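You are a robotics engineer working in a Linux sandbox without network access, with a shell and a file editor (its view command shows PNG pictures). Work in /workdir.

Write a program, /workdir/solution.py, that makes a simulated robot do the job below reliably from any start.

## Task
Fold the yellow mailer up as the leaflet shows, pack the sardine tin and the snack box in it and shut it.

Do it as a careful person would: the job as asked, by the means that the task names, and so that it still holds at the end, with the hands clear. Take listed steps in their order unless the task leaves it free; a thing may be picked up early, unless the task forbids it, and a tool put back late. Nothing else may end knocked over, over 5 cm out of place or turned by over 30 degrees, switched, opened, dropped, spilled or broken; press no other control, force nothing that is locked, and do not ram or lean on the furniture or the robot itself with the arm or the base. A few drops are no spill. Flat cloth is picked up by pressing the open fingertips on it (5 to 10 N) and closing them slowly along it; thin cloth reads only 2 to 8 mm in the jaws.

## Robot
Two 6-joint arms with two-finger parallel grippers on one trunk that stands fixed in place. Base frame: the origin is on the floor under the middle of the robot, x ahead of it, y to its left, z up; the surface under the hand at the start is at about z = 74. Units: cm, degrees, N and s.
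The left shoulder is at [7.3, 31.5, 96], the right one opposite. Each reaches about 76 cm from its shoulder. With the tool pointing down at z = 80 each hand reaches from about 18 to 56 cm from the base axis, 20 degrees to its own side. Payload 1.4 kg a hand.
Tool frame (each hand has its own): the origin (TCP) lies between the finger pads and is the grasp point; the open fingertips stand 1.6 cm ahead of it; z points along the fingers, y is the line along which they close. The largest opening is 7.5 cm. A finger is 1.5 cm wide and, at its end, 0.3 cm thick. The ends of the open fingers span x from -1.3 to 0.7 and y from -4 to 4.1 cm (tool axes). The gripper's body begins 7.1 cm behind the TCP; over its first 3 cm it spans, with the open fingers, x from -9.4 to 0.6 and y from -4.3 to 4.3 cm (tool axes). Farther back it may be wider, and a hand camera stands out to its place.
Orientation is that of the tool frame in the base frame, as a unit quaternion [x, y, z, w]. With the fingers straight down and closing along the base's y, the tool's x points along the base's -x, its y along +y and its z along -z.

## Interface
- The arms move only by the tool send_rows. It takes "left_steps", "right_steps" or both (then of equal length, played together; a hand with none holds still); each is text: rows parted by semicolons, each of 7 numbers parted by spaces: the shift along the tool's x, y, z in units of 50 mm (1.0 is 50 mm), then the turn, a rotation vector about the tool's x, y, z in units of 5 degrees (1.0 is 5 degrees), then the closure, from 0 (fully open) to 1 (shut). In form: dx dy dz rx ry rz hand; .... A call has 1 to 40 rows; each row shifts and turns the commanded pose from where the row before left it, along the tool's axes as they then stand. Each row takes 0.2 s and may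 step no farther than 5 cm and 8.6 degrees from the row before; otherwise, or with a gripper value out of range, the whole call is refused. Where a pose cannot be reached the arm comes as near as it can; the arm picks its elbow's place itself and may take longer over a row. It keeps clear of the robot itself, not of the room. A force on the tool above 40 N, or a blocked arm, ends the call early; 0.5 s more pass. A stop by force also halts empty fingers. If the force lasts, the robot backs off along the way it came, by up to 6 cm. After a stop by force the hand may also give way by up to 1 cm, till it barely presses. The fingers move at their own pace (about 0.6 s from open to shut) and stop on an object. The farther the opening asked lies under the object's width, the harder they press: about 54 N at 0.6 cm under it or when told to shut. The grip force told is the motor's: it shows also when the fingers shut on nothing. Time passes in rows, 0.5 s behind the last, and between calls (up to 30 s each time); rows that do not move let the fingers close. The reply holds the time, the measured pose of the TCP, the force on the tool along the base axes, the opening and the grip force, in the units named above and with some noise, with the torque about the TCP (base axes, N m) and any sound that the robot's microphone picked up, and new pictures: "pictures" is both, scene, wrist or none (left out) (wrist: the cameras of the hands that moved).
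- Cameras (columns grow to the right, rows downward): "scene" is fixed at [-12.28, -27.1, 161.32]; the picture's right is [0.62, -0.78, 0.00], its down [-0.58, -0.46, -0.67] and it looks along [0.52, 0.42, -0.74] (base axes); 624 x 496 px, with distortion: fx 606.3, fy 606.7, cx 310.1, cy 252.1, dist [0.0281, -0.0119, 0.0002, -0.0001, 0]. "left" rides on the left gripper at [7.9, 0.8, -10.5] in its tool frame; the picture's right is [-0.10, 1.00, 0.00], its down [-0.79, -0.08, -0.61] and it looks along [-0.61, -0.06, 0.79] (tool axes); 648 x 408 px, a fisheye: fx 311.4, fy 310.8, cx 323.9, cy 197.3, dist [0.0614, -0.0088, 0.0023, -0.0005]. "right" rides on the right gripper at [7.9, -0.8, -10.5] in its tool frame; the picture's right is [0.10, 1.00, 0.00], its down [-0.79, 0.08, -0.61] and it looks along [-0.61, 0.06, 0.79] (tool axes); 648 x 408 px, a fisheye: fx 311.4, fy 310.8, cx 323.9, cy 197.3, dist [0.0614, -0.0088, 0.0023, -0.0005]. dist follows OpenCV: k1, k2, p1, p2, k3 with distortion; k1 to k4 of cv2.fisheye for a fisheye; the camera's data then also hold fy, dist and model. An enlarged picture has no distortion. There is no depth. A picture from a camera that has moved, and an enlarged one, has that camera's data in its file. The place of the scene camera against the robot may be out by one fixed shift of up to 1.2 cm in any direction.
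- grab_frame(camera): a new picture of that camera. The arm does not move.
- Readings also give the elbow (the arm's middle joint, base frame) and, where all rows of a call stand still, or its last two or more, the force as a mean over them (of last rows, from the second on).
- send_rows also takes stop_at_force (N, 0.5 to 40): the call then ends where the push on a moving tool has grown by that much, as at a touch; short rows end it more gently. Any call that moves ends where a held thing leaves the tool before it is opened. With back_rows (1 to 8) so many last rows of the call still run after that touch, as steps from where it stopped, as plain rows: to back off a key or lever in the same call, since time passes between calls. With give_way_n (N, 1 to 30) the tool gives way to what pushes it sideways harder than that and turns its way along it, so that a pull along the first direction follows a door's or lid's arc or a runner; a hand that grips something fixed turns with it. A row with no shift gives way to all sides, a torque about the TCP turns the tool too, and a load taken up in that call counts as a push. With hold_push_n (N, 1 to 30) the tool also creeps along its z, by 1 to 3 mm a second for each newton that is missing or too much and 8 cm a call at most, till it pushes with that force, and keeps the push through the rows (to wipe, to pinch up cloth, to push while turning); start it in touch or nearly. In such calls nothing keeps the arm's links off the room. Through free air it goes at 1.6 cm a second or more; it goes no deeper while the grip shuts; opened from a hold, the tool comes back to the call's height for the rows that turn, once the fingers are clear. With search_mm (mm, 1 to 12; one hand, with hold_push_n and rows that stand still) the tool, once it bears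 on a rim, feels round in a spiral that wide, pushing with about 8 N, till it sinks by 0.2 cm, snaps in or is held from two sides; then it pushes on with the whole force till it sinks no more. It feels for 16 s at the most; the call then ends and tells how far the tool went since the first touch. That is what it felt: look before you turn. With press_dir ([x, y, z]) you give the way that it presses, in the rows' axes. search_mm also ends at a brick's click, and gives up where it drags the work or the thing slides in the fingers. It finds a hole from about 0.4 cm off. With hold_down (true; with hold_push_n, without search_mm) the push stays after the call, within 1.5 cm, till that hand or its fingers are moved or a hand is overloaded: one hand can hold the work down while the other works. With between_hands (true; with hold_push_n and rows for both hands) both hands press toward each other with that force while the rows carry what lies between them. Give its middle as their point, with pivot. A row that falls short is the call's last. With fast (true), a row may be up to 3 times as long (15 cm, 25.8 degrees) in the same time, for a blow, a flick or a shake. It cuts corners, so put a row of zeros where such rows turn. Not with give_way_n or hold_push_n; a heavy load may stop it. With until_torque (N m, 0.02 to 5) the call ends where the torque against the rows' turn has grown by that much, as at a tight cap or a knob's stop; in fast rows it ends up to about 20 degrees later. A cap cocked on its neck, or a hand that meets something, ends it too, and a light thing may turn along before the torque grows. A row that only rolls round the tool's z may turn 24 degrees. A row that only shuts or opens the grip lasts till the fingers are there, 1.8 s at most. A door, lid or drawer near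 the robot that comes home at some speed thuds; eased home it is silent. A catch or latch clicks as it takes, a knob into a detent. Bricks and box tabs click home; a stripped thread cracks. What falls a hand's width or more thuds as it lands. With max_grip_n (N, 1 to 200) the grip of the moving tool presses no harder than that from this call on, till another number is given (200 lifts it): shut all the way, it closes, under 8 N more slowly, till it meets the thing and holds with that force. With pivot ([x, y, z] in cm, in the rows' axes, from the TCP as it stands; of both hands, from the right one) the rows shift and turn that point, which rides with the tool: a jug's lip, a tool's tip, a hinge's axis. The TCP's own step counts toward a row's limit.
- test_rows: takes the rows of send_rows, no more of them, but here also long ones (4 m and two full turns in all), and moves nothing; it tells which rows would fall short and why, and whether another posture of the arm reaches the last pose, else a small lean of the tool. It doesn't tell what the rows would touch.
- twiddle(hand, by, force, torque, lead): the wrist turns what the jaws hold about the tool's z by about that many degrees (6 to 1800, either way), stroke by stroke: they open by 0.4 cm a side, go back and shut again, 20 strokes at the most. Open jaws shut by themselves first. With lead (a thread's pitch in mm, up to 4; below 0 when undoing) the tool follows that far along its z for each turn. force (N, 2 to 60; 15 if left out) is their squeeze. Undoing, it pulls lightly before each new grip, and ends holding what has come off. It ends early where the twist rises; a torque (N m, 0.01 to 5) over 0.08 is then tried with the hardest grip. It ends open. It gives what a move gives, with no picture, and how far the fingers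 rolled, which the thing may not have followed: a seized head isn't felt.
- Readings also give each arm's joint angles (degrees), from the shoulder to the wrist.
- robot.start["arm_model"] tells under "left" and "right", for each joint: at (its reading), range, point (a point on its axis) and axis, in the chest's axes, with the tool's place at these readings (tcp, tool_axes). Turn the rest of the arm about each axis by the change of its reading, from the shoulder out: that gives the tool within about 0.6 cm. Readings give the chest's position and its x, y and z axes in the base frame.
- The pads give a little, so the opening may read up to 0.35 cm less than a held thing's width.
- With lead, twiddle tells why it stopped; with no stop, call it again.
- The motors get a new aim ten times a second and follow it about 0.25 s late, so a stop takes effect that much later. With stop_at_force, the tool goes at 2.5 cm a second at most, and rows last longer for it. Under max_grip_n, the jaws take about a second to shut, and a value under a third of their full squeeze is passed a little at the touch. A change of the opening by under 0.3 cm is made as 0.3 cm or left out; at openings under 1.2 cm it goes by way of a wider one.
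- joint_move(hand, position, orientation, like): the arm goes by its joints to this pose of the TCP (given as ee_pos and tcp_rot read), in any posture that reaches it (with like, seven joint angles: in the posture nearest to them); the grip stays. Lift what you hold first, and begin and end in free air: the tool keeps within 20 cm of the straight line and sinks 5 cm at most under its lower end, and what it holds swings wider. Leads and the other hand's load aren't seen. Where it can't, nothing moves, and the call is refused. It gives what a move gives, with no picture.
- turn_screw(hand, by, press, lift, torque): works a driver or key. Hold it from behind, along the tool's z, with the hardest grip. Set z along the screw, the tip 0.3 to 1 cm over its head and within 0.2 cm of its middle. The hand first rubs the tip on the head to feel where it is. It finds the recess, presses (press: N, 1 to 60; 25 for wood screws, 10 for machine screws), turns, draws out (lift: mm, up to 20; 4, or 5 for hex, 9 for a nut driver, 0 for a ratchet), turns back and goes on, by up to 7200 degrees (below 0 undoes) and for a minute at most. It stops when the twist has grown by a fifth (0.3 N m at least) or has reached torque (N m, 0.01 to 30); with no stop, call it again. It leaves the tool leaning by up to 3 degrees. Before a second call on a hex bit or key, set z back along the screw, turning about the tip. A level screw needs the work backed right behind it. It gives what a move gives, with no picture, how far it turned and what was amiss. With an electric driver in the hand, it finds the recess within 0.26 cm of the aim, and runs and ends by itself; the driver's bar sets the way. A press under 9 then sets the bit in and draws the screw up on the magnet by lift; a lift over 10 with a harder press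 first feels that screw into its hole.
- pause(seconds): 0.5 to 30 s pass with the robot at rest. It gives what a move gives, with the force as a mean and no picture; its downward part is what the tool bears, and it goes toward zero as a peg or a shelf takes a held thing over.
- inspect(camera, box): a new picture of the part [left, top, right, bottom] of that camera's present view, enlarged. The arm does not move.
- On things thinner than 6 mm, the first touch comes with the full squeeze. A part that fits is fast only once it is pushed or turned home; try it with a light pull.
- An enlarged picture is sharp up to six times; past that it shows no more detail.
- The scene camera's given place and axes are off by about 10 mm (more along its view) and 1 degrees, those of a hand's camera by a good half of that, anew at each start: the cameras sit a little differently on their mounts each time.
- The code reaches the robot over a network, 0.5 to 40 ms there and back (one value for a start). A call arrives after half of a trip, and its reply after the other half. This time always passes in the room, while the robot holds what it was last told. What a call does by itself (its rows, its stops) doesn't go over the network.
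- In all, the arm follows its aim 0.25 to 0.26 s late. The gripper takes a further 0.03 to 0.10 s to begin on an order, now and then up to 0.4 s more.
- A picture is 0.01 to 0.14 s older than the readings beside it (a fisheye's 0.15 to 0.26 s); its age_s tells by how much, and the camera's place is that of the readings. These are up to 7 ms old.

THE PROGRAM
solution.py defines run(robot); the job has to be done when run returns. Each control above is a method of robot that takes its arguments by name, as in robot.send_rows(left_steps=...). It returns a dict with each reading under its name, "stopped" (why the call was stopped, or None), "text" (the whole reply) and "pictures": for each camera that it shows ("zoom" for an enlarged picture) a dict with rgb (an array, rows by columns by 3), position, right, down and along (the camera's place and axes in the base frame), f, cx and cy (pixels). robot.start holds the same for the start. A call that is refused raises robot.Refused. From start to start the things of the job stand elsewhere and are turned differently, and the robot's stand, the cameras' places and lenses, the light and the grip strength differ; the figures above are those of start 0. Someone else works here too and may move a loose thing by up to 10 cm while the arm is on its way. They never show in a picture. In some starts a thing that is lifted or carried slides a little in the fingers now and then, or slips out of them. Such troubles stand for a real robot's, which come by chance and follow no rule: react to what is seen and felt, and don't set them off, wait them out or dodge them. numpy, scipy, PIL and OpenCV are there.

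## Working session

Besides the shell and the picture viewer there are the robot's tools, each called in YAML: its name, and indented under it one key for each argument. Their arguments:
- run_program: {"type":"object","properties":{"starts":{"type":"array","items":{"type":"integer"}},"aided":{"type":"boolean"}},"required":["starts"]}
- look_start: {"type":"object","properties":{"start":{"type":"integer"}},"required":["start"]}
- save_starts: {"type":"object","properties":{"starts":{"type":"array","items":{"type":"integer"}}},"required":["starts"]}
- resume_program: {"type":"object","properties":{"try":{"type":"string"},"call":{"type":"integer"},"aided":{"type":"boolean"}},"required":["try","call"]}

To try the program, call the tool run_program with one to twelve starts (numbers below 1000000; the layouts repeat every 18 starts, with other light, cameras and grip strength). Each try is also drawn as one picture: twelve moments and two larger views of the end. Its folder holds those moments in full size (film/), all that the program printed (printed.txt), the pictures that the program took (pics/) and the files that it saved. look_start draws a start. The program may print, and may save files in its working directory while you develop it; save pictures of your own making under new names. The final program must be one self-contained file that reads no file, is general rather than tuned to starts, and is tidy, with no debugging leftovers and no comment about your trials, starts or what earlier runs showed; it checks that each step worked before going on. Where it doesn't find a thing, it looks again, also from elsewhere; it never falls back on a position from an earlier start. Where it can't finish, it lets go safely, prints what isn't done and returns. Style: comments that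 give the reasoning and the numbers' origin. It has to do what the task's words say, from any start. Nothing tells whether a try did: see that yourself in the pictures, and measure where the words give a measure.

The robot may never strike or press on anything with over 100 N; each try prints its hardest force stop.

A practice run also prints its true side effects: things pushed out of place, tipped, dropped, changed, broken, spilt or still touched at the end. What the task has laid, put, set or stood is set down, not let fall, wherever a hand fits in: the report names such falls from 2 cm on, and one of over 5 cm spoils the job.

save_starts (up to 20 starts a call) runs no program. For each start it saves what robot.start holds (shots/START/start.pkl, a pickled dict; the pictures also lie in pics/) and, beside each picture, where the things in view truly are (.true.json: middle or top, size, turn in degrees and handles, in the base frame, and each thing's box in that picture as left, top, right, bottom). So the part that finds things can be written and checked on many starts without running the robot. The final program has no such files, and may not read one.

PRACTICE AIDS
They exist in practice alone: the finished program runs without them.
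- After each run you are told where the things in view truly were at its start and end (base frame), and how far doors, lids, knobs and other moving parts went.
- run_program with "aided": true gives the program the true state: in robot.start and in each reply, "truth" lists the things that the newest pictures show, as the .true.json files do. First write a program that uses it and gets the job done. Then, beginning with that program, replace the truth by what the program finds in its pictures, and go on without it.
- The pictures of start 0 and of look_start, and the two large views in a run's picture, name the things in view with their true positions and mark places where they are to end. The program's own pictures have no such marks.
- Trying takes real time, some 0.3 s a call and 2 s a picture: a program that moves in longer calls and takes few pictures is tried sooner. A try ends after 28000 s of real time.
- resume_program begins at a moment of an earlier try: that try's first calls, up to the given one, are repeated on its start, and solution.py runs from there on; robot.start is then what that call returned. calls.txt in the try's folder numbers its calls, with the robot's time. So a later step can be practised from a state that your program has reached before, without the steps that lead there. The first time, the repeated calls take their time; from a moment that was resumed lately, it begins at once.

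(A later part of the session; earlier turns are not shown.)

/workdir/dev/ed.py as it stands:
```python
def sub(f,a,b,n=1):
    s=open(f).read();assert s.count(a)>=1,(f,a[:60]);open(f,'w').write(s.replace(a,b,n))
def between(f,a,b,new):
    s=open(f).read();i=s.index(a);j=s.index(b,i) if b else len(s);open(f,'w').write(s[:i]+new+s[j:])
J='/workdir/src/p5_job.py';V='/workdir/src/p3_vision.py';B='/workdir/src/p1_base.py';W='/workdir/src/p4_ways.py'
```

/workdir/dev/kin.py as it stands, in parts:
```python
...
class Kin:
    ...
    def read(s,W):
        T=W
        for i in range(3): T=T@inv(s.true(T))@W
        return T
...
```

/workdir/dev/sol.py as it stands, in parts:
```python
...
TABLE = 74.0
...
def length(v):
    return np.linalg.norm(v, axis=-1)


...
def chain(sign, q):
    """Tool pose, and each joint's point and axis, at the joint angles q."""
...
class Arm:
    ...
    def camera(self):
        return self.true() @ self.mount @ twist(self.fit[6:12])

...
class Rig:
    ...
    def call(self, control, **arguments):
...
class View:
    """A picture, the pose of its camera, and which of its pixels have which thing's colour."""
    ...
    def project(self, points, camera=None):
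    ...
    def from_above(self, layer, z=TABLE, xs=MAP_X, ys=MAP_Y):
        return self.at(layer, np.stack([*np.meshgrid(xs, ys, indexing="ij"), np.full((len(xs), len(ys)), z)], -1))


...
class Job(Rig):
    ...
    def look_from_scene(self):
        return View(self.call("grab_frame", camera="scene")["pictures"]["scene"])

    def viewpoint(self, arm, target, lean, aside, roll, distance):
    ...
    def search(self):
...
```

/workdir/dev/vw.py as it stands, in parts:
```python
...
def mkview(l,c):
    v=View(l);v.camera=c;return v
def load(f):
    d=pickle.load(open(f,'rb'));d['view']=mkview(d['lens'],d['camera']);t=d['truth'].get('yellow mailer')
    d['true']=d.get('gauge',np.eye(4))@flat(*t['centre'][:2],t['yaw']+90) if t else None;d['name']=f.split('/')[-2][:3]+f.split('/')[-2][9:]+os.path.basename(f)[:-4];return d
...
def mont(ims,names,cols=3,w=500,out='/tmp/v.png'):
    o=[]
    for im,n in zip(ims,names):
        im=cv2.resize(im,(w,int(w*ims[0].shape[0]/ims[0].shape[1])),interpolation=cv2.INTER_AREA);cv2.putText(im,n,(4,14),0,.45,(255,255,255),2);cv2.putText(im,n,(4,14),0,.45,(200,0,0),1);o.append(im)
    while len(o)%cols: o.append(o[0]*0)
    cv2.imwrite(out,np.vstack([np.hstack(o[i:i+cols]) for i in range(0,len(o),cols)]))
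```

```bash
cd /workdir; for r in 111_start118 111_start124 111_start125 111_start126 111_start127 111_start128 112_start131 112_start132 112_start134; do echo == $r; sed -n '/SAVED 5/,/SAVED 6/p' runs/$r/log.txt | grep -E 'jaws|break_back' | grep -vE ' R\(' | cut -c1-150; done
```

```text
== 111_start118
#254 jaws t370 L(-6.2,3.8,2.9)e(0.6,-0.4,0.4) o0.22 | FW74 dM(0.7,-0.3,1)
#255 break_back_crease:1205 t371 L(-5.0,3.4,3.0)e(0.4,-0.4,0.5) o0.22 | FW89 dM(1.0,-0.8,1)
#256 break_back_crease:1205 t372 L(-5.1,3.4,3.0)e(0.4,-0.4,0.4) o0.22 | FW89 dM(1.0,-0.8,1)
#257 break_back_crease:1205 t373 L(-5.0,3.4,3.0)e(0.4,-0.4,0.4) o0.22 | FW90 dM(1.0,-0.8,1)
#266 break_back_crease:1213 t386 L(1.3,4.2,13.2)e(-1.7,0.2,-0.5)F(-10,2,-2) o0.22 | BW56 FW62 rBE2 rO2 dM(3.1,0.1,-1)t56
#268 break_back_crease:1215 t397 L(-3.3,4.2,10.0)e(-0.5,0.2,-0.3) o0.22 | BW33 FW64 rO2 dM(1.3,0.0,-1)t34
#270 break_back_crease:1217 t400 L(-5.9,4.2,4.8)e(-0.3,0.2,-0.3) o0.22 | BW26 FW84 dM(0.0,0.1,1)t7
#271 break_back_crease:1218 t401 L(-6.1,3.8,3.0)e(-0.2,-0.1,0.4)F(-1,2,9) o0.22 | BW26 FW91 dM(0.0,-0.3,1)
#272 break_back_crease:1218 t402 L(-6.1,3.8,3.0)e(-0.2,-0.1,0.5)F(-3,3,10) o0.22 | BW26 FW91 dM(0.0,-0.3,1)
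#273 break_back_crease:1218 t403 L(-6.0,3.8,3.0)e(-0.1,-0.2,0.4)F(-5,3,12) o0.22 | BW26 FW91 dM(0.1,-0.4,1)
== 111_start124
#286 jaws t414 L(-6.2,4.0,2.6)e(0.4,-0.2,0.1) o0.21 | FW78 dM(0.4,-0.1,0)
#287 break_back_crease:1205 t415 L(-5.3,3.9,2.8)e(0.4,-0.1,0.3) o0.21 | FW89 dM(0.8,-0.4,0)
#288 break_back_crease:1205 t416 L(-5.3,3.8,2.8)e(0.4,-0.2,0.2) o0.21 | FW89 dM(0.8,-0.4,0)
#289 break_back_crease:1205 t416 L(-5.4,3.8,2.8)e(0.3,-0.2,0.2) o0.21 | FW89 dM(0.8,-0.3,0)
#298 break_back_crease:1213 t430 L(1.6,4.0,13.4)e(-1.4,0.2,-0.4)F(7,-0,-0) o0.21 | BW59 FW58 rO2 dM(3.4,-0.2,-1)t60
#300 break_back_crease:1215 t441 L(-3.2,3.9,10.1)e(-0.3,0.1,-0.3) o0.21 | BW36 FW61 rO2 dM(1.5,-0.2,-0)t36
#302 break_back_crease:1217 t445 L(-6.0,3.7,5.0) o0.21 | BW27 FW80 dM(0.2,-0.4,1)t11
#303 break_back_crease:1218 t445 L(-6.2,3.6,2.7) o0.21 | BW27 FW90 dM(0.0,-0.5,1)
#304 break_back_crease:1218 t446 L(-6.2,3.6,2.7) o0.21 | BW27 FW90 dM(0.1,-0.5,-0)
#305 break_back_crease:1218 t447 L(-6.1,3.7,2.7) o0.21 | BW27 FW90 dM(0.1,-0.5,-0)
== 111_start125
#280 jaws t414 L(-6.2,4.0,2.8)e(0.4,-0.2,0.3) o0.22 | FW78 dM(0.5,0.0,0)
#281 break_back_crease:1205 t415 L(-5.2,3.7,2.8)e(0.4,-0.3,0.3) o0.22 | FW89 dM(0.9,-0.4,-1)
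#282 break_back_crease:1205 t415 L(-5.2,3.7,2.8)e(0.5,-0.3,0.3) o0.22 | FW89 dM(0.9,-0.4,-1)
#283 break_back_crease:1205 t416 L(-5.3,3.7,2.8)e(0.4,-0.3,0.3) o0.22 | FW89 dM(0.9,-0.4,-1)
#292 break_back_crease:1213 t430 L(1.3,4.0,13.1)e(-1.8,0.1,-0.4)F(-9,3,-1) o0.22 | BW56 FW62 rBE2 rO2 dM(3.3,0.0,-2)t57
#294 break_back_crease:1215 t440 L(-3.3,4.0,9.7)e(-0.6,0.1,-0.4)F(7,-0,-2) o0.22 | BW33 FW65 rO2 dM(1.5,0.0,-2)t33
#296 break_back_crease:1217 t444 L(-5.7,3.8,4.8) o0.22 | BW26 FW82 dM(0.4,-0.1,-1)t9
#297 break_back_crease:1218 t445 L(-5.8,3.8,2.8)F(-0,1,6) o0.22 | BW26 FW90 dM(0.3,-0.3,-1)
#298 break_back_crease:1218 t446 L(-5.9,3.7,2.8)F(-1,1,6) o0.22 | BW26 FW90 dM(0.3,-0.3,-1)
#299 break_back_crease:1218 t446 L(-5.8,3.7,2.8)F(-0,1,8) o0.22 | BW26 FW90 dM(0.4,-0.2,-1)
== 111_start126
#298 jaws t445 L(-6.3,4.0,2.6)e(0.3,-0.2,0.1) o0.23 | FW79 dM(0.2,-0.4,0)
#299 break_back_crease:1205 t446 L(-5.4,3.7,2.8)e(0.4,-0.3,0.3) o0.23 | FW89 dM(0.5,-0.8,0)t1
#300 break_back_crease:1205 t447 L(-5.5,3.8,2.8)e(0.4,-0.2,0.3) o0.23 | FW89 dM(0.5,-0.8,0)t1
#301 break_back_crease:1205 t448 L(-5.6,3.7,2.7)e(0.2,-0.3,0.2) o0.23 | FW89 dM(0.5,-0.8,0)
#309 break_back_crease:1213 t461 L(1.7,4.5,13.3)e(-1.2,0.3,-0.5) o0.23 | BW60 FW57 rO2 dM(3.3,-0.0,-2)t60
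#311 break_back_crease:1215 t472 L(-3.2,4.4,10.1)e(-0.3,0.2,-0.2)F(6,-1,-2) o0.23 | BW36 FW60 rO2 dM(1.3,-0.0,-1)t36
#313 break_back_crease:1217 t475 L(-6.0,4.2,5.1) o0.23 | BW28 FW80 dM(0.0,-0.3,-1)t11
#314 break_back_crease:1218 t476 L(-6.2,4.1,2.7)F(1,1,6) o0.23 | BW28 FW91 dM(-0.1,-0.3,-1)
#315 break_back_crease:1218 t477 L(-6.1,4.1,2.7) o0.23 | BW28 FW90 dM(-0.1,-0.3,0)
#316 break_back_crease:1218 t477 L(-6.2,3.9,2.7) o0.23 | BW28 FW90 dM(0.0,-0.4,0)
== 111_start127
#289 jaws t411 L(-6.3,4.1,2.7) o0.22 | FW80 dM(0.3,-0.4,0)
#290 break_back_crease:1205 t412 L(-5.6,3.8,2.8)e(0.4,-0.2,0.2) o0.22 | FW89 dM(0.6,-0.7,0)
#291 break_back_crease:1205 t412 L(-5.6,3.8,2.7)e(0.4,-0.3,0.2) o0.22 | FW90 dM(0.5,-0.7,0)
#292 break_back_crease:1205 t413 L(-5.7,3.7,2.7)e(0.2,-0.3,0.2) o0.22 | FW90 dM(0.5,-0.7,0)
#301 break_back_crease:1213 t427 L(1.4,4.4,13.1)e(-1.6,0.2,-0.6)F(-9,4,-2) o0.22 | BW58 FW60 rO2 dM(3.3,-0.1,-1)t58
#303 break_back_crease:1215 t438 L(-3.3,4.3,9.9)e(-0.4,0.1,-0.4) o0.22 | BW35 FW63 rO2 dM(1.4,-0.1,-1)t35
#305 break_back_crease:1217 t442 L(-6.0,4.3,5.0) o0.22 | BW26 FW81 dM(0.1,-0.2,0)t10
#306 break_back_crease:1218 t442 L(-6.3,4.2,2.7)F(1,1,8) o0.22 | BW27 FW91 dM(-0.0,-0.1,0)
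#307 break_back_crease:1218 t443 L(-6.2,4.1,2.7)F(-2,3,6) o0.22 | BW26 FW90 dM(-0.0,-0.3,0)
#308 break_back_crease:1218 t444 L(-6.1,4.1,2.7)F(-2,0,6) o0.22 | BW26 FW90 dM(0.1,-0.4,0)
== 111_start128
#272 jaws t396 L(-6.3,3.9,2.7)e(0.3,-0.3,0.2) o0.21 | FW78 dM(0.5,-0.4,1)
#273 break_back_crease:1205 t396 L(-5.3,3.4,2.9)e(0.5,-0.5,0.3)F(-3,3,3) o0.21 | FW88 dM(0.9,-1.0,1)t1
#274 break_back_crease:1205 t397 L(-5.4,3.4,2.9)e(0.4,-0.5,0.3) o0.21 | FW89 dM(0.9,-1.0,1)t1
#275 break_back_crease:1205 t398 L(-5.4,3.5,2.8)e(0.4,-0.4,0.3) o0.21 | FW89 dM(0.8,-1.0,1)
#284 break_back_crease:1213 t412 L(1.4,4.5,13.2)e(-1.6,0.3,-0.6)F(-7,2,-2) o0.21 | BW57 FW60 rO2 dM(3.3,0.0,-1)t58
#286 break_back_crease:1215 t422 L(-3.3,4.5,10.1)e(-0.4,0.3,-0.3) o0.21 | BW35 FW62 rO2 dM(1.4,0.1,-1)t35
#288 break_back_crease:1217 t426 L(-6.1,4.4,4.9)e(-0.3,0.2,-0.2) o0.21 | BW26 FW82 dM(0.0,0.2,1)t9
#289 break_back_crease:1218 t427 L(-6.2,4.3,2.8) o0.21 | BW27 FW91 dM(0.1,-0.1,1)
#290 break_back_crease:1218 t427 L(-6.2,4.2,2.8)F(-2,3,8) o0.21 | BW26 FW90 dM(0.1,-0.1,1)
#291 break_back_crease:1218 t428 L(-6.1,4.0,2.8)F(-1,3,8) o0.21 | BW26 FW90 dM(0.2,-0.3,1)
== 112_start131
#303 jaws t449 L(-6.2,4.0,2.6)e(0.3,-0.2,0.1) o0.22 | FW80 dM(0.4,-0.3,-0)
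#304 break_back_crease:1205 t450 L(-5.5,3.8,2.8)e(0.3,-0.2,0.3) o0.22 | FW88 dM(0.6,-0.7,-0)t1
#305 break_back_crease:1205 t451 L(-5.4,3.8,2.8)e(0.4,-0.2,0.3) o0.22 | FW88 dM(0.6,-0.7,-0)t1
#306 break_back_crease:1205 t452 L(-5.5,3.8,2.7)e(0.3,-0.2,0.2) o0.22 | FW89 dM(0.6,-0.6,-0)t1
#313 break_back_crease:1213 t464 L(0.7,4.5,13.5)e(-2.3,0.5,-0.1)F(-10,3,-2) o0.23 | BW47 FW73 rO2 dM(2.3,-0.3,-0)t47
#315 break_back_crease:1215 t474 L(-4.2,4.4,9.8)e(-1.4,0.4,-0.5)F(5,-2,-1) o0.23 | BW22 FW78 rO2 dM(0.7,-0.3,1)t22
#317 break_back_crease:1217 t478 L(-5.5,4.3,5.2)e(0.0,0.4,0.1) o0.23 | BW21 FW90 dM(0.7,-0.3,1)
#318 break_back_crease:1218 t479 L(-5.0,3.2,5.0)e(0.8,-0.7,2.4)F(-1,4,15) o0.25 | BW21 FW89 dM(1.5,-1.1,1)
#319 break_back_crease:1218 t479 L(-4.6,2.4,5.0)e(1.2,-1.6,2.4)F(-2,4,20) o0.25 | BW20 FW88 dM(2.1,-1.9,1)
#320 break_back_crease:1218 t480 L(-4.7,2.2,5.0)e(1.1,-1.7,2.5)F(-3,4,22) o0.23 | BW20 FW88 dM(2.1,-1.9,1)
== 112_start132
#247 jaws t368 L(-6.1,4.0,2.7)e(0.5,-0.2,0.2) o0.23 | FW77 dM(0.5,-0.1,0)
#248 break_back_crease:1205 t369 L(-5.2,3.7,2.8)e(0.4,-0.2,0.2)F(-5,1,2) o0.23 | FW89 dM(0.8,-0.6,-1)
#249 break_back_crease:1205 t370 L(-5.2,3.7,2.8)e(0.4,-0.3,0.2) o0.23 | FW89 dM(0.8,-0.6,-1)
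#250 break_back_crease:1205 t370 L(-5.3,3.6,2.8)e(0.3,-0.3,0.2) o0.23 | FW89 dM(0.7,-0.6,-1)
#259 break_back_crease:1213 t384 L(1.5,4.1,13.3)e(-1.5,0.2,-0.3)F(-11,3,-1) o0.23 | BW59 FW59 rO2 dM(3.4,-0.1,-1)t59
#261 break_back_crease:1215 t395 L(-3.2,4.0,10.0)e(-0.4,0.1,-0.2)F(5,-0,-1) o0.23 | BW35 FW62 rO2 dM(1.5,-0.0,0)t36
#263 break_back_crease:1217 t398 L(-5.8,4.0,5.0) o0.23 | BW27 FW80 dM(0.2,-0.1,0)t10
#264 break_back_crease:1218 t399 L(-6.1,3.9,2.7)F(1,1,5) o0.23 | BW27 FW91 dM(0.1,-0.0,0)
#265 break_back_crease:1218 t400 L(-6.1,3.9,2.7) o0.23 | BW27 FW91 dM(0.1,-0.0,0)
#266 break_back_crease:1218 t400 L(-5.8,3.6,2.7) o0.23 | BW27 FW90 dM(0.4,-0.4,0)
== 112_start134
#300 jaws t442 L(-6.3,3.9,2.7)e(0.3,-0.3,0.2) o0.22 | FW80 dM(0.3,-0.1,1)
#301 break_back_crease:1205 t443 L(-5.6,3.5,2.9)e(0.3,-0.4,0.4) o0.22 | FW89 dM(0.6,-0.6,-0)t1
#302 break_back_crease:1205 t444 L(-5.6,3.6,2.9)e(0.2,-0.3,0.3) o0.22 | FW89 dM(0.6,-0.6,-0)t1
#303 break_back_crease:1205 t444 L(-5.7,3.5,2.8)e(0.2,-0.4,0.2) o0.22 | FW89 dM(0.6,-0.6,-0)
#311 break_back_crease:1213 t458 L(1.4,4.3,13.2)e(-1.6,0.3,-0.4)F(-8,2,-2) o0.22 | BW57 FW60 rO2 dM(3.5,0.2,-0)t58
#313 break_back_crease:1215 t468 L(-3.2,4.1,9.9)e(-0.4,0.2,-0.3)F(5,-2,-2) o0.22 | BW34 FW64 rO2 dM(1.6,0.2,-0)t34
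#315 break_back_crease:1217 t472 L(-5.6,4.0,4.9) o0.22 | BW27 FW81 dM(0.6,0.1,2)t9
#316 break_back_crease:1218 t472 L(-5.8,3.8,2.7) o0.22 | BW26 FW90 dM(0.5,-0.2,2)
#317 break_back_crease:1218 t473 L(-5.8,3.8,2.7) o0.22 | BW26 FW90 dM(0.5,-0.2,2)
#318 break_back_crease:1218 t474 L(-5.6,3.9,2.7)F(2,-0,7) o0.22 | BW26 FW90 dM(0.5,-0.2,2)
```

```bash
cd /workdir; cat runs/112_start130/printed.txt | tail -20; sed -n 295,300p runs/112_start130/calls.txt | cut -c1-300; ls runs/112_start130 | grep -v '^v'; W=200 dev/lg 112 131 | sed -n '/SAVED 6/,$p' | head -20
```

```text
Trying to raise the back wall: the mailer is not where it should be.
Trying to raise the back wall: the mailer is not where it should be.
Trying to raise the back wall: the mailer is not where it should be.
Trying to raise the back wall: the mailer is not where it should be.
Trying to raise the back wall: the mailer is not where it should be.
Trying to raise the back wall: the mailer is not where it should be.
295 420.9 s send_rows
296 422.9 s send_rows
297 426.2 s send_rows
298 434.7 s pause
299 436.8 s send_rows
300 438.9 s send_rows
0.state
1.state
2.state
3.state
4.state
5.state
6.state
calls.txt
film
film.png
log.txt
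pics
printed.txt
room.pkl
solution.py
SAVED 6 323
#324 let_go:1139 t484 L(-5.4,2.1,5.1)e(1.2,-1.7,2.6)F(-1,3,7) o0.23 | BW20 FW88 dM(1.1,-2.4,-2)
#325 jaws t485 L(-7.4,5.1,3.5)e(0.5,-0.7,1.0) o2.84 | BW20 FW67 dM(-0.0,-0.3,-1)
#326 let_go:1143 t486 L(-6.1,12.3,11.4) o2.84 | BW20 FW66 dM(-0.0,-0.3,-1)t5
#327 hold_for:1163 t488 L(-2.1,27.0,13.8) o2.84 | FW66 dM(0.5,-0.2,-1)t21
#328 locate:1052 t490 L(-5.7,8.0,20.2) o7.51 | BW20 FW66 dM(0.5,-0.2,-1)t21
  MEASURE err(1.70,-4.10,-0.4) prior(-0.5,0.2,1) front 90>90.1/66.2 99 0.41 
#331 take_hold:1128 t495 L(-7.5,4.3,8.4)F(-4,3,2) o5.81 | BW20 FW66 dM(-1.7,4.1,0)t21
#332 take_hold:1129 t496 L(-6.6,4.4,2.3)F(-4,3,2) o5.81 | BW20 FW66 dM(-1.8,4.1,-1)t9
#333 take_hold:1129 t497 L(-6.6,4.3,2.4)F(-4,4,2) o5.81 | BW20 FW66 dM(-1.7,4.1,-1)t10
#334 take_hold:1129 t498 L(-6.6,4.2,2.4) o5.81 | BW20 FW66 dM(-1.7,4.1,-1)t10
#336 jaws t500 L(-6.5,4.3,2.4) o3.31 | BW20 FW64 dM(-1.0,5.1,8)t10
TROUBLE raise the back wall | the front wall is not between the fingers ['raise_back_wall:1227', 'hold_for:1166']
#337 jaws t500 L(-6.6,4.3,2.4) o5.33 | BW19 FW64 dM(-1.0,5.1,8)t11
#338 withdraw:1705 t503 L(-7.9,12.2,15.2) o5.33 | BW19 FW64 dM(-1.0,5.1,8)t13
#341 locate:1052 t511 L(-5.7,8.0,20.3)F(-6,5,-3) o7.51 | BW19 FW64 dM(-1.0,5.1,8)t13
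  MEASURE err(0.28,-5.17,-8.4) prior(0.3,-5.2,-8) front 90>90.1/63.8 37 0.21 REJECTED
#344 locate:1052 t515 L(-4.9,13.5,23.0)F(4,-3,1) o7.51 | BW19 FW64 dM(-1.0,5.1,8)t13
  MEASURE err(0.28,-5.17,-8.4) prior(0.3,-5.2,-8) front 90>90.1/63.8 43 0.24 REJECTED
TROUBLE raise the back wall | the mailer is not where it should be ['raise_back_wall:1227', 'hold_for:1165']
```

```bash
cd /workdir; W=220 dev/lg 112 133 | grep -vE 'drag:10(78|90)|deliver|pick:|park' | head -90
```

```text
SAVED 0 0
#7 look_out:994 t7 L(40.0,38.1,98.9) o7.5 | 
#11 look_out:994 t12 R(40.2,-37.9,99.0) o7.5 | 
SURVEY [4, 4] rms 0.52 err [ 0.2  -1.14] -1.7 cpu 2
ROOM {'far': 61, 'left': 44, 'right': -39}
SAVED 1 41
#52 jaws t64 L(-11.7,49.7,0.6) o5.56 |  dM(0.0,-0.0,-0)
#60 jaws t76 L(-40.8,43.6,0.2)e(-0.3,-0.4,-0.1) o6.25 |  dM(0.0,-0.0,-0)
#61 release:1587 t77 L(-40.5,44.3,8.5) o6.27 |  dM(0.0,-0.0,-0)
SAVED 2 61
#72 jaws t88 R(12.0,-14.6,0.4) o5.01 |  dM(0.0,-0.0,-0)
#80 jaws t98 R(-7.5,6.9,0.4) o5.92 |  dM(0.0,-0.0,-0)
#81 release:1587 t99 R(-7.5,6.9,8.2) o5.92 |  dM(0.0,-0.0,-0)
#96 jaws t116 L(-7.5,7.1,0.7) o5.03 |  dM(0.0,-0.0,-0)
#104 jaws t128 L(-45.8,53.4,0.3) o5.92 |  dM(0.0,-0.0,-0)
#105 release:1587 t129 L(-45.7,53.9,8.6)e(0.1,0.2,0.3) o5.92 |  dM(0.0,-0.0,-0)
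SAVED 3 105
#107 locate:1052 t132 R(0.6,-10.2,20.0) o7.5 |  dM(0.0,-0.0,-0)
  MEASURE err(-0.15,0.16,-0.1) prior(0.0,0.0,-0) front 0>0.5/0.0 156 0.99 
#111 drag:1077 t138 L(2.8,13.5,8.9)F(-12,-1,-1) o0.0 |  dM(0.1,-0.2,0)
#112 drag:1077 t140 R(3.0,-13.4,9.0) o0.0 |  dM(0.1,-0.2,0)
#116 drag:1079 t144 L(2.5,13.3,0.2)e(-0.5,-0.2,-0.1)F(-3,0,10) o0.0 R(2.7,-14.0,0.2)e(-0.3,-0.5,-0.1)F(0,1,9) o0.0 |  dM(0.1,-0.2,0)
TROUBLE turn the blank | an arm could not go on ['turn_blank:1683', 'bring:1103']
#118 withdraw:1705 t151 L(-5.2,17.0,12.5)e(-4.2,0.2,-2.9) o0.0 |  dM(1.6,1.0,1)
#120 withdraw:1705 t156 R(0.4,-20.1,14.7)e(-2.9,-2.1,-0.7) o0.0 |  dM(1.1,0.5,-0)
  JOINT 122 right 158.3 [-0.07 -0.04 -0.04]
  JOINT 124 left 160.0 [ 0.01 -0.11  0.17]
#125 locate:1052 t162 R(4.8,-9.5,20.1) o7.5 |  dM(1.1,0.5,-0)
  MEASURE err(0.01,0.18,-0.1) prior(-1.1,-0.5,0) front 0>0.3/0.0 143 0.99 
#129 drag:1077 t168 L(2.7,13.5,9.0) o0.0 |  dM(-0.0,-0.2,0)
#130 drag:1077 t170 R(3.0,-13.3,9.1) o0.0 |  dM(-0.0,-0.2,0)
#134 drag:1079 t174 L(2.4,13.8,0.3)e(-0.6,0.3,-0.0)F(-1,0,11) o0.0 R(2.6,-14.0,0.3)e(-0.4,-0.5,0.0)F(-4,-2,19) o0.0 |  dM(-0.0,-0.2,0)
#145 drag:1091 t190 L(3.7,13.2,0.4)e(0.7,-0.3,0.1) o0.0 R(3.2,-14.1,0.3)e(0.2,-0.6,0.0) o0.0 |  dM(-2.9,0.5,-28)
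#146 drag:1092 t191 L(3.3,13.6,9.3)e(0.3,0.1,0.3) o0.0 R(2.9,-14.2,9.1)e(-0.1,-0.7,0.1)F(5,-2,-1) o0.0 |  dM(-2.9,0.5,-28)
#149 locate:1052 t198 R(-8.5,-5.3,20.4) o7.48 |  dM(-2.9,0.5,-28)
  MEASURE err(-0.18,-0.14,-0.1) prior(2.8,0.9,28) front 0>0.7/0.0 176 0.98 
#153 drag:1077 t203 L(3.0,13.7,8.9) o0.0 |  dM(0.2,0.1,0)
#154 drag:1077 t205 R(2.9,-13.6,9.1)F(-6,0,0) o0.0 |  dM(0.2,0.1,0)
#158 drag:1079 t210 L(2.7,14.1,0.3)e(-0.3,0.6,-0.0)F(-0,2,13) o0.0 R(2.3,-13.5,0.2)e(-0.7,-0.0,-0.1)F(1,-2,12) o0.0 |  dM(0.2,0.1,0)
#163 drag:1091 t217 L(3.3,13.8,0.3)e(0.3,0.3,0.0) o0.0 R(3.0,-13.9,0.3)e(-0.0,-0.4,0.0) o0.0 |  dM(-1.4,1.2,-12)
#164 drag:1092 t218 L(3.0,13.4,9.4)e(-0.0,-0.1,0.4) o0.0 R(3.2,-13.5,9.1) o0.0 |  dM(-1.4,1.2,-12)
#167 locate:1052 t225 R(-9.0,-5.4,20.1) o7.5 |  dM(-1.4,1.2,-12)
  MEASURE err(-0.09,0.03,0.5) prior(1.6,-0.9,12) front 1>-1.1/0.0 165 0.91 
#171 drag:1077 t230 L(2.7,13.4,8.8)e(-0.3,-0.1,-0.2) o0.0 |  dM(0.1,-0.0,-1)
#172 drag:1077 t232 R(3.2,-13.5,8.9) o0.0 |  dM(0.1,-0.0,-1)
#176 drag:1079 t237 L(3.0,14.6,0.3)e(-0.0,1.1,-0.0)F(-1,-2,10) o0.0 R(2.6,-13.3,0.1)e(-0.4,0.2,-0.2)F(-1,0,12) o0.0 |  dM(0.1,-0.0,-1)
#179 drag:1091 t240 L(3.1,13.0,0.4)e(0.1,-0.5,0.1) o0.0 R(3.6,-13.8,0.3)e(0.6,-0.3,0.0) o0.0 |  dM(-0.5,0.0,-2)
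#180 drag:1092 t242 L(3.2,13.4,9.5)e(0.2,-0.1,0.5) o0.0 R(3.3,-13.5,9.1) o0.0 |  dM(-0.5,0.0,-2)
#183 locate:1052 t248 R(-8.6,-5.4,20.3) o7.47 |  dM(-0.5,0.0,-2)
  MEASURE err(-0.16,-0.06,0.4) prior(0.5,-0.0,2) front -1>-1.4/0.0 177 0.95 
SURVEY [10, 10] rms 0.81 err [-0.66 -0.54] -1.3 cpu 2
SAVED 4 224
#225 locate:1052 t302 R(-8.8,-5.7,20.4) o7.47 |  dM(0.0,0.0,0)
  MEASURE err(-0.02,0.16,0.2) prior(0.0,0.0,0) front -1>-2.0/0.0 176 0.94 
#229 raise_front_wall:1183 t308 L(-5.3,2.8,8.3)F(1,7,1) o7.48 |  dM(0.0,-0.2,-0)
#230 raise_front_wall:1184 t310 L(-5.6,3.0,1.1)F(-1,-6,-1) o7.48 |  dM(0.0,-0.2,-0)
#231 raise_front_wall:1184 t310 L(-5.4,3.0,1.0) o7.48 |  dM(0.0,-0.2,-0)
#232 raise_front_wall:1185 t312 L(-5.4,3.5,0.3)e(-0.0,0.5,0.0)F(-0,-1,28) o7.48 |  dM(0.0,-0.2,-0)
#234 jaws t318 L(-5.3,3.4,0.3)e(0.1,0.4,0.0)F(1,1,27) o6.73 |  dM(-0.1,-0.1,-0)
#235 raise_front_wall:1189 t321 L(-5.9,3.0,0.2)F(-2,1,19) o5.61 | FW5 dM(-0.1,-0.1,-0)
#237 raise_front_wall:1192 t328 L(-5.3,3.0,1.2)e(0.1,-0.0,0.4) o7.5 | FW5 dM(-0.1,-0.1,-0)
#238 raise_front_wall:1193 t329 L(-5.1,2.9,9.3)e(0.3,-0.1,0.3) o7.5 | FW5 dM(-0.1,-0.1,-0)
#240 locate:1052 t334 R(-8.7,-5.6,20.3) o7.47 | FW5 dM(-0.1,-0.1,-0)
  MEASURE err(0.07,-0.05,0.2) prior(0.1,0.1,0) front 11>4.8/5.4 176 0.94 
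#244 raise_front_wall:1183 t340 L(-5.4,3.2,8.3)F(1,5,-1) o7.5 | FW5 dM(-0.1,0.1,-0)
#245 raise_front_wall:1184 t341 L(-5.3,2.9,1.2) o7.5 | FW5 dM(-0.1,0.1,-0)
#246 raise_front_wall:1184 t342 L(-5.5,2.9,1.2)F(4,7,1) o7.5 | FW5 dM(-0.1,0.1,-0)
#247 raise_front_wall:1184 t343 L(-5.5,2.9,1.0) o7.5 | FW5 dM(-0.1,0.1,-0)
#248 raise_front_wall:1185 t345 L(-5.3,3.6,0.3)e(0.1,0.6,0.0)F(1,-2,28) o7.47 | FW5 dM(-0.1,0.1,-0)
#250 jaws t351 L(-5.3,3.6,0.3)e(0.1,0.6,0.0)F(1,-1,28) o6.79 | FW5 dM(-0.3,-0.0,-0)
#251 raise_front_wall:1189 t354 L(-6.1,3.1,0.3)e(-0.5,0.1,0.0)F(-2,1,21) o5.92 | FW32 dM(-0.0,-0.0,-0)
#253 raise_front_wall:1192 t360 L(-5.2,3.2,0.9) o7.5 | FW12 dM(-0.1,-0.1,-0)
#254 raise_front_wall:1193 t361 L(-5.4,2.9,9.3) o7.5 | FW12 dM(-0.1,-0.1,-0)
#256 locate:1052 t366 R(-8.6,-6.0,20.0) o7.47 | FW12 dM(-0.1,-0.1,-0)
  MEASURE err(0.18,0.05,0.3) prior(0.1,0.1,0) front 15>10.0/12.1 177 0.95 
#260 raise_front_wall:1183 t372 L(-6.0,3.2,8.3)e(-0.6,0.2,0.3)F(1,7,0) o7.5 | FW12 dM(-0.2,-0.0,-0)
#261 raise_front_wall:1184 t373 L(-5.5,3.0,1.2) o7.5 | FW12 dM(-0.2,-0.0,-0)
#262 raise_front_wall:1184 t374 L(-5.5,2.8,1.1) o7.5 | FW12 dM(-0.2,-0.0,-0)
#263 raise_front_wall:1184 t375 L(-5.5,3.0,1.0)F(2,5,2) o7.5 | FW12 dM(-0.2,-0.0,-0)
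#264 raise_front_wall:1185 t377 L(-5.3,3.6,0.3)e(0.1,0.6,0.0)F(3,2,26) o7.48 | FW12 dM(-0.2,-0.0,-0)
#266 jaws t383 L(-5.3,3.5,0.3)e(0.1,0.5,0.0)F(2,2,28) o6.81 | FW12 dM(-0.4,0.0,-0)
#267 raise_front_wall:1189 t387 L(-6.3,3.0,0.5)e(-0.7,-0.0,0.2)F(-4,3,16) o5.76 | FW63 dM(-0.1,0.0,-0)
#269 raise_front_wall:1192 t394 L(-5.2,3.3,0.8)e(0.2,0.3,0.0)F(2,6,1) o7.48 | FW32 dM(-0.0,-0.1,-0)
#270 raise_front_wall:1193 t396 L(-5.1,2.9,9.0) o7.48 | FW32 dM(-0.0,-0.1,-0)
#272 locate:1052 t401 R(-8.5,-5.7,20.3)F(-5,1,-3) o7.47 | FW32 dM(-0.0,-0.1,-0)
  MEASURE err(0.07,-0.09,0.3) prior(0.0,0.1,0) front 30>30.8/32.1 169 0.92 
#276 raise_front_wall:1183 t407 L(-5.3,3.1,8.2)F(2,8,-0) o7.48 | FW32 dM(-0.1,0.1,-0)
#277 raise_front_wall:1184 t408 L(-5.2,2.9,1.2)F(3,6,1) o7.48 | FW32 dM(-0.1,0.1,-0)
#278 raise_front_wall:1184 t409 L(-5.4,2.9,1.0) o7.48 | FW32 dM(-0.1,0.1,-0)
#279 raise_front_wall:1185 t411 L(-5.3,3.5,0.3)e(0.1,0.5,0.0)F(5,1,28) o7.42 | FW32 dM(-0.1,0.1,-0)
```

```bash
cd /workdir; for f in runs/*/log.txt; do s=${f%/log.txt}; n=${s##*start}; r=$(grep -m1 ROOM $f); [ -n "$r" ] && echo "$((n%18)) $s $r"; done | sort -n | awk '{print $1,$2,$5,$7,$9}' | sed 's/runs\///' | column -c 200; cat > /tmp/a.py <<'E'
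from vw import *
V,box,items,truth,free=pickle.load(open('/workdir/runs/112_start133/room.pkl','rb'))
ims=[];names=[]
xs=np.arange(10,90,.2);ys=np.arange(-60,60,.2)
for i in (0,3,4,5,7,12):
    v=mkview(*V[i])
    im=np.stack([v.from_above(v.lens['rgb'][...,c],TABLE,xs,ys) for c in (2,1,0)],-1)[::-1,::-1].astype(np.uint8).copy()
    for x in (61,70): cv2.line(im,(0,int((90-x)*5)),(600,int((90-x)*5)),(255,0,255),1)
    ims.append(im);names.append(str(i))
ims[-1]=cv2.resize((np.repeat(free[20:100,15:135,None],3,2)*255).astype(np.uint8)[::-1,::-1].copy(),(600,400))
mont(ims,names,3,560)
E
dev/py /tmp/a.py
```

```text
bash: column: command not found
```

View /tmp/v.png

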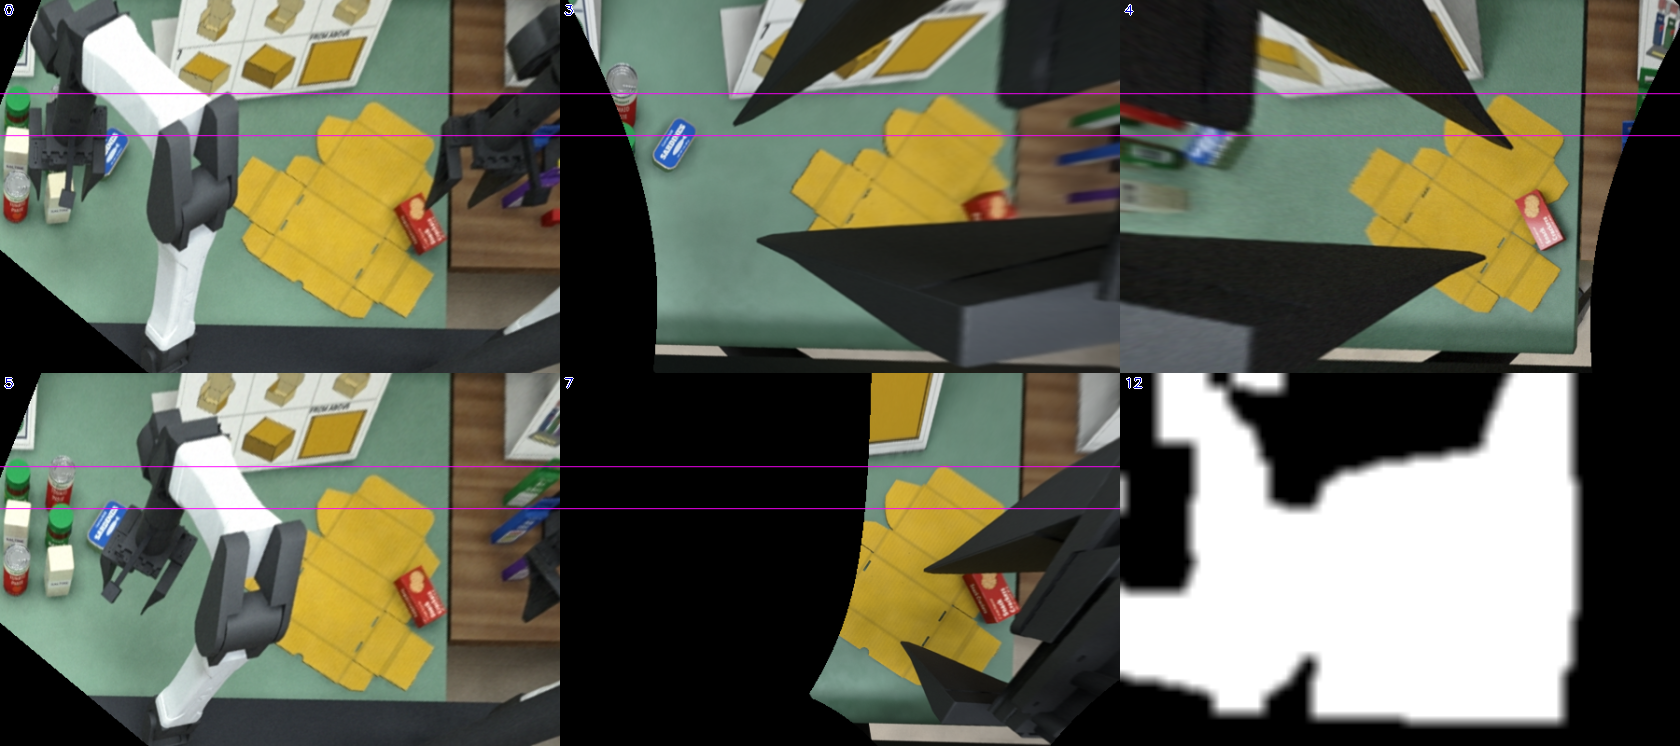

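```bash
cd /workdir; cat > /tmp/a.py <<'E'
import glob,re,collections
R=collections.defaultdict(list)
for f in sorted(glob.glob('/workdir/runs/*/log.txt')):
    t=open(f).read();m=re.search(r"ROOM \{'far': (\d+), 'left': (\d+), 'right': (-\d+)",t)
    if m:
        n=int(f.split('start')[-1].split('/')[0]);R[n%18].append(f"{f.split('/')[-2][:3]}/{n}:{m[1]},{m[2]},{m[3]}{'*' if 'DONE' in t else ''}")
for k in sorted(R): print(k,*R[k][-6:])
E
python3 /tmp/a.py; ls runs/*/room.pkl | wc -l
```

```text
0 073/0:66,51,-31 086/36:65,51,-34* 091/108:65,48,-34* 111/126:65,49,-32*
1 068/1:65,39,-43 073/1:65,39,-43 075/19:65,38,-43 091/109:65,38,-44* 111/127:64,41,-41*
2 073/2:63,40,-42 091/110:64,40,-43* 111/128:63,39,-43*
3 078/21:68,38,-43 084/39:68,41,-41 086/57:68,40,-42 087/57:68,40,-41* 091/111:66,42,-42*
4 064/4:71,44,-44 068/4:67,34,-44 086/40:65,33,-48 087/40:66,33,-47* 112/130:66,33,-48
5 068/5:70,23,-53 073/5:70,23,-53 075/23:69,29,-52* 084/41:68,28,-52* 112/131:69,23,-52
6 073/6:71,34,-43* 087/42:72,41,-41* 112/132:73,42,-41*
7 073/7:69,45,-39 087/43:66,45,-39* 112/133:61,44,-39
8 078/26:68,47,-33* 112/134:68,52,-33*
9 078/27:66,54,-33* 087/45:66,56,-32*
10 078/28:66,42,-38* 103/118:66,45,-39 111/118:66,45,-39*
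11 068/11:71,47,-32 086/47:71,48,-31*
12 078/30:65,40,-42 084/48:67,37,-42*
13 078/31:78,75,-35* 089/103:76,75,-35* 104/121:78,75,-39*
14 084/32:72,30,-52 086/50:73,30,-53*
15 064/15:77,58,-39 066/15:74,54,-38 089/105:74,46,-38*
16 084/34:69,46,-39* 087/52:69,47,-37* 091/106:69,44,-38* 111/124:70,44,-33*
17 084/35:69,51,-37 086/53:68,47,-38* 091/107:69,43,-38* 111/125:69,47,-38*
60
```

```bash
cd /workdir; cat > /tmp/e.py <<'E'
from ed import *
sub(J,'''        return View(self.call("grab_frame", camera="scene")["pictures"]["scene"])
''','''        """The arms' white links count as dark, as the hands do: they hide the bench, but don't stand on it."""
        view = View(self.call("grab_frame", camera="scene")["pictures"]["scene"])
        links = np.zeros(view.dark.shape, np.uint8)
        for arm in self.arms:
            points = chain(arm.sign, arm.q)[1]
            for point in np.linspace(points[1:4], points[2:5], 12).reshape(-1, 3):
                radius = 7 * view.lens["f"] / length(point - view.camera[:3, 3])
                cv2.circle(links, np.round(view.project(point)).astype(int).tolist(), int(radius), 1, -1)
        view.dark |= (links > 0) & ~(view.yellow | view.green)
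        return view
''')
E
PYTHONPATH=dev python3 /tmp/e.py; cat > /tmp/a.py <<'E'
from vw import *
import json
ims=[];names=[]
class R:
    Refused=Exception
for n in (7,11,2,15,0,5):
    st=pickle.load(open(f'/workdir/shots/{n}/start.pkl','rb'))
    r=R();r.start=st;r.grab_frame=lambda camera:st
    j=Job(r);v=j.look_from_scene()
    im=v.lens['rgb'][:,:,::-1].copy();im[v.dark]=im[v.dark]*.5+np.array([128,0,128]);ims.append(im);names.append(str(n))
mont(ims,names,3,520)
E
dev/py /tmp/a.py
```

```text
(no output)
```

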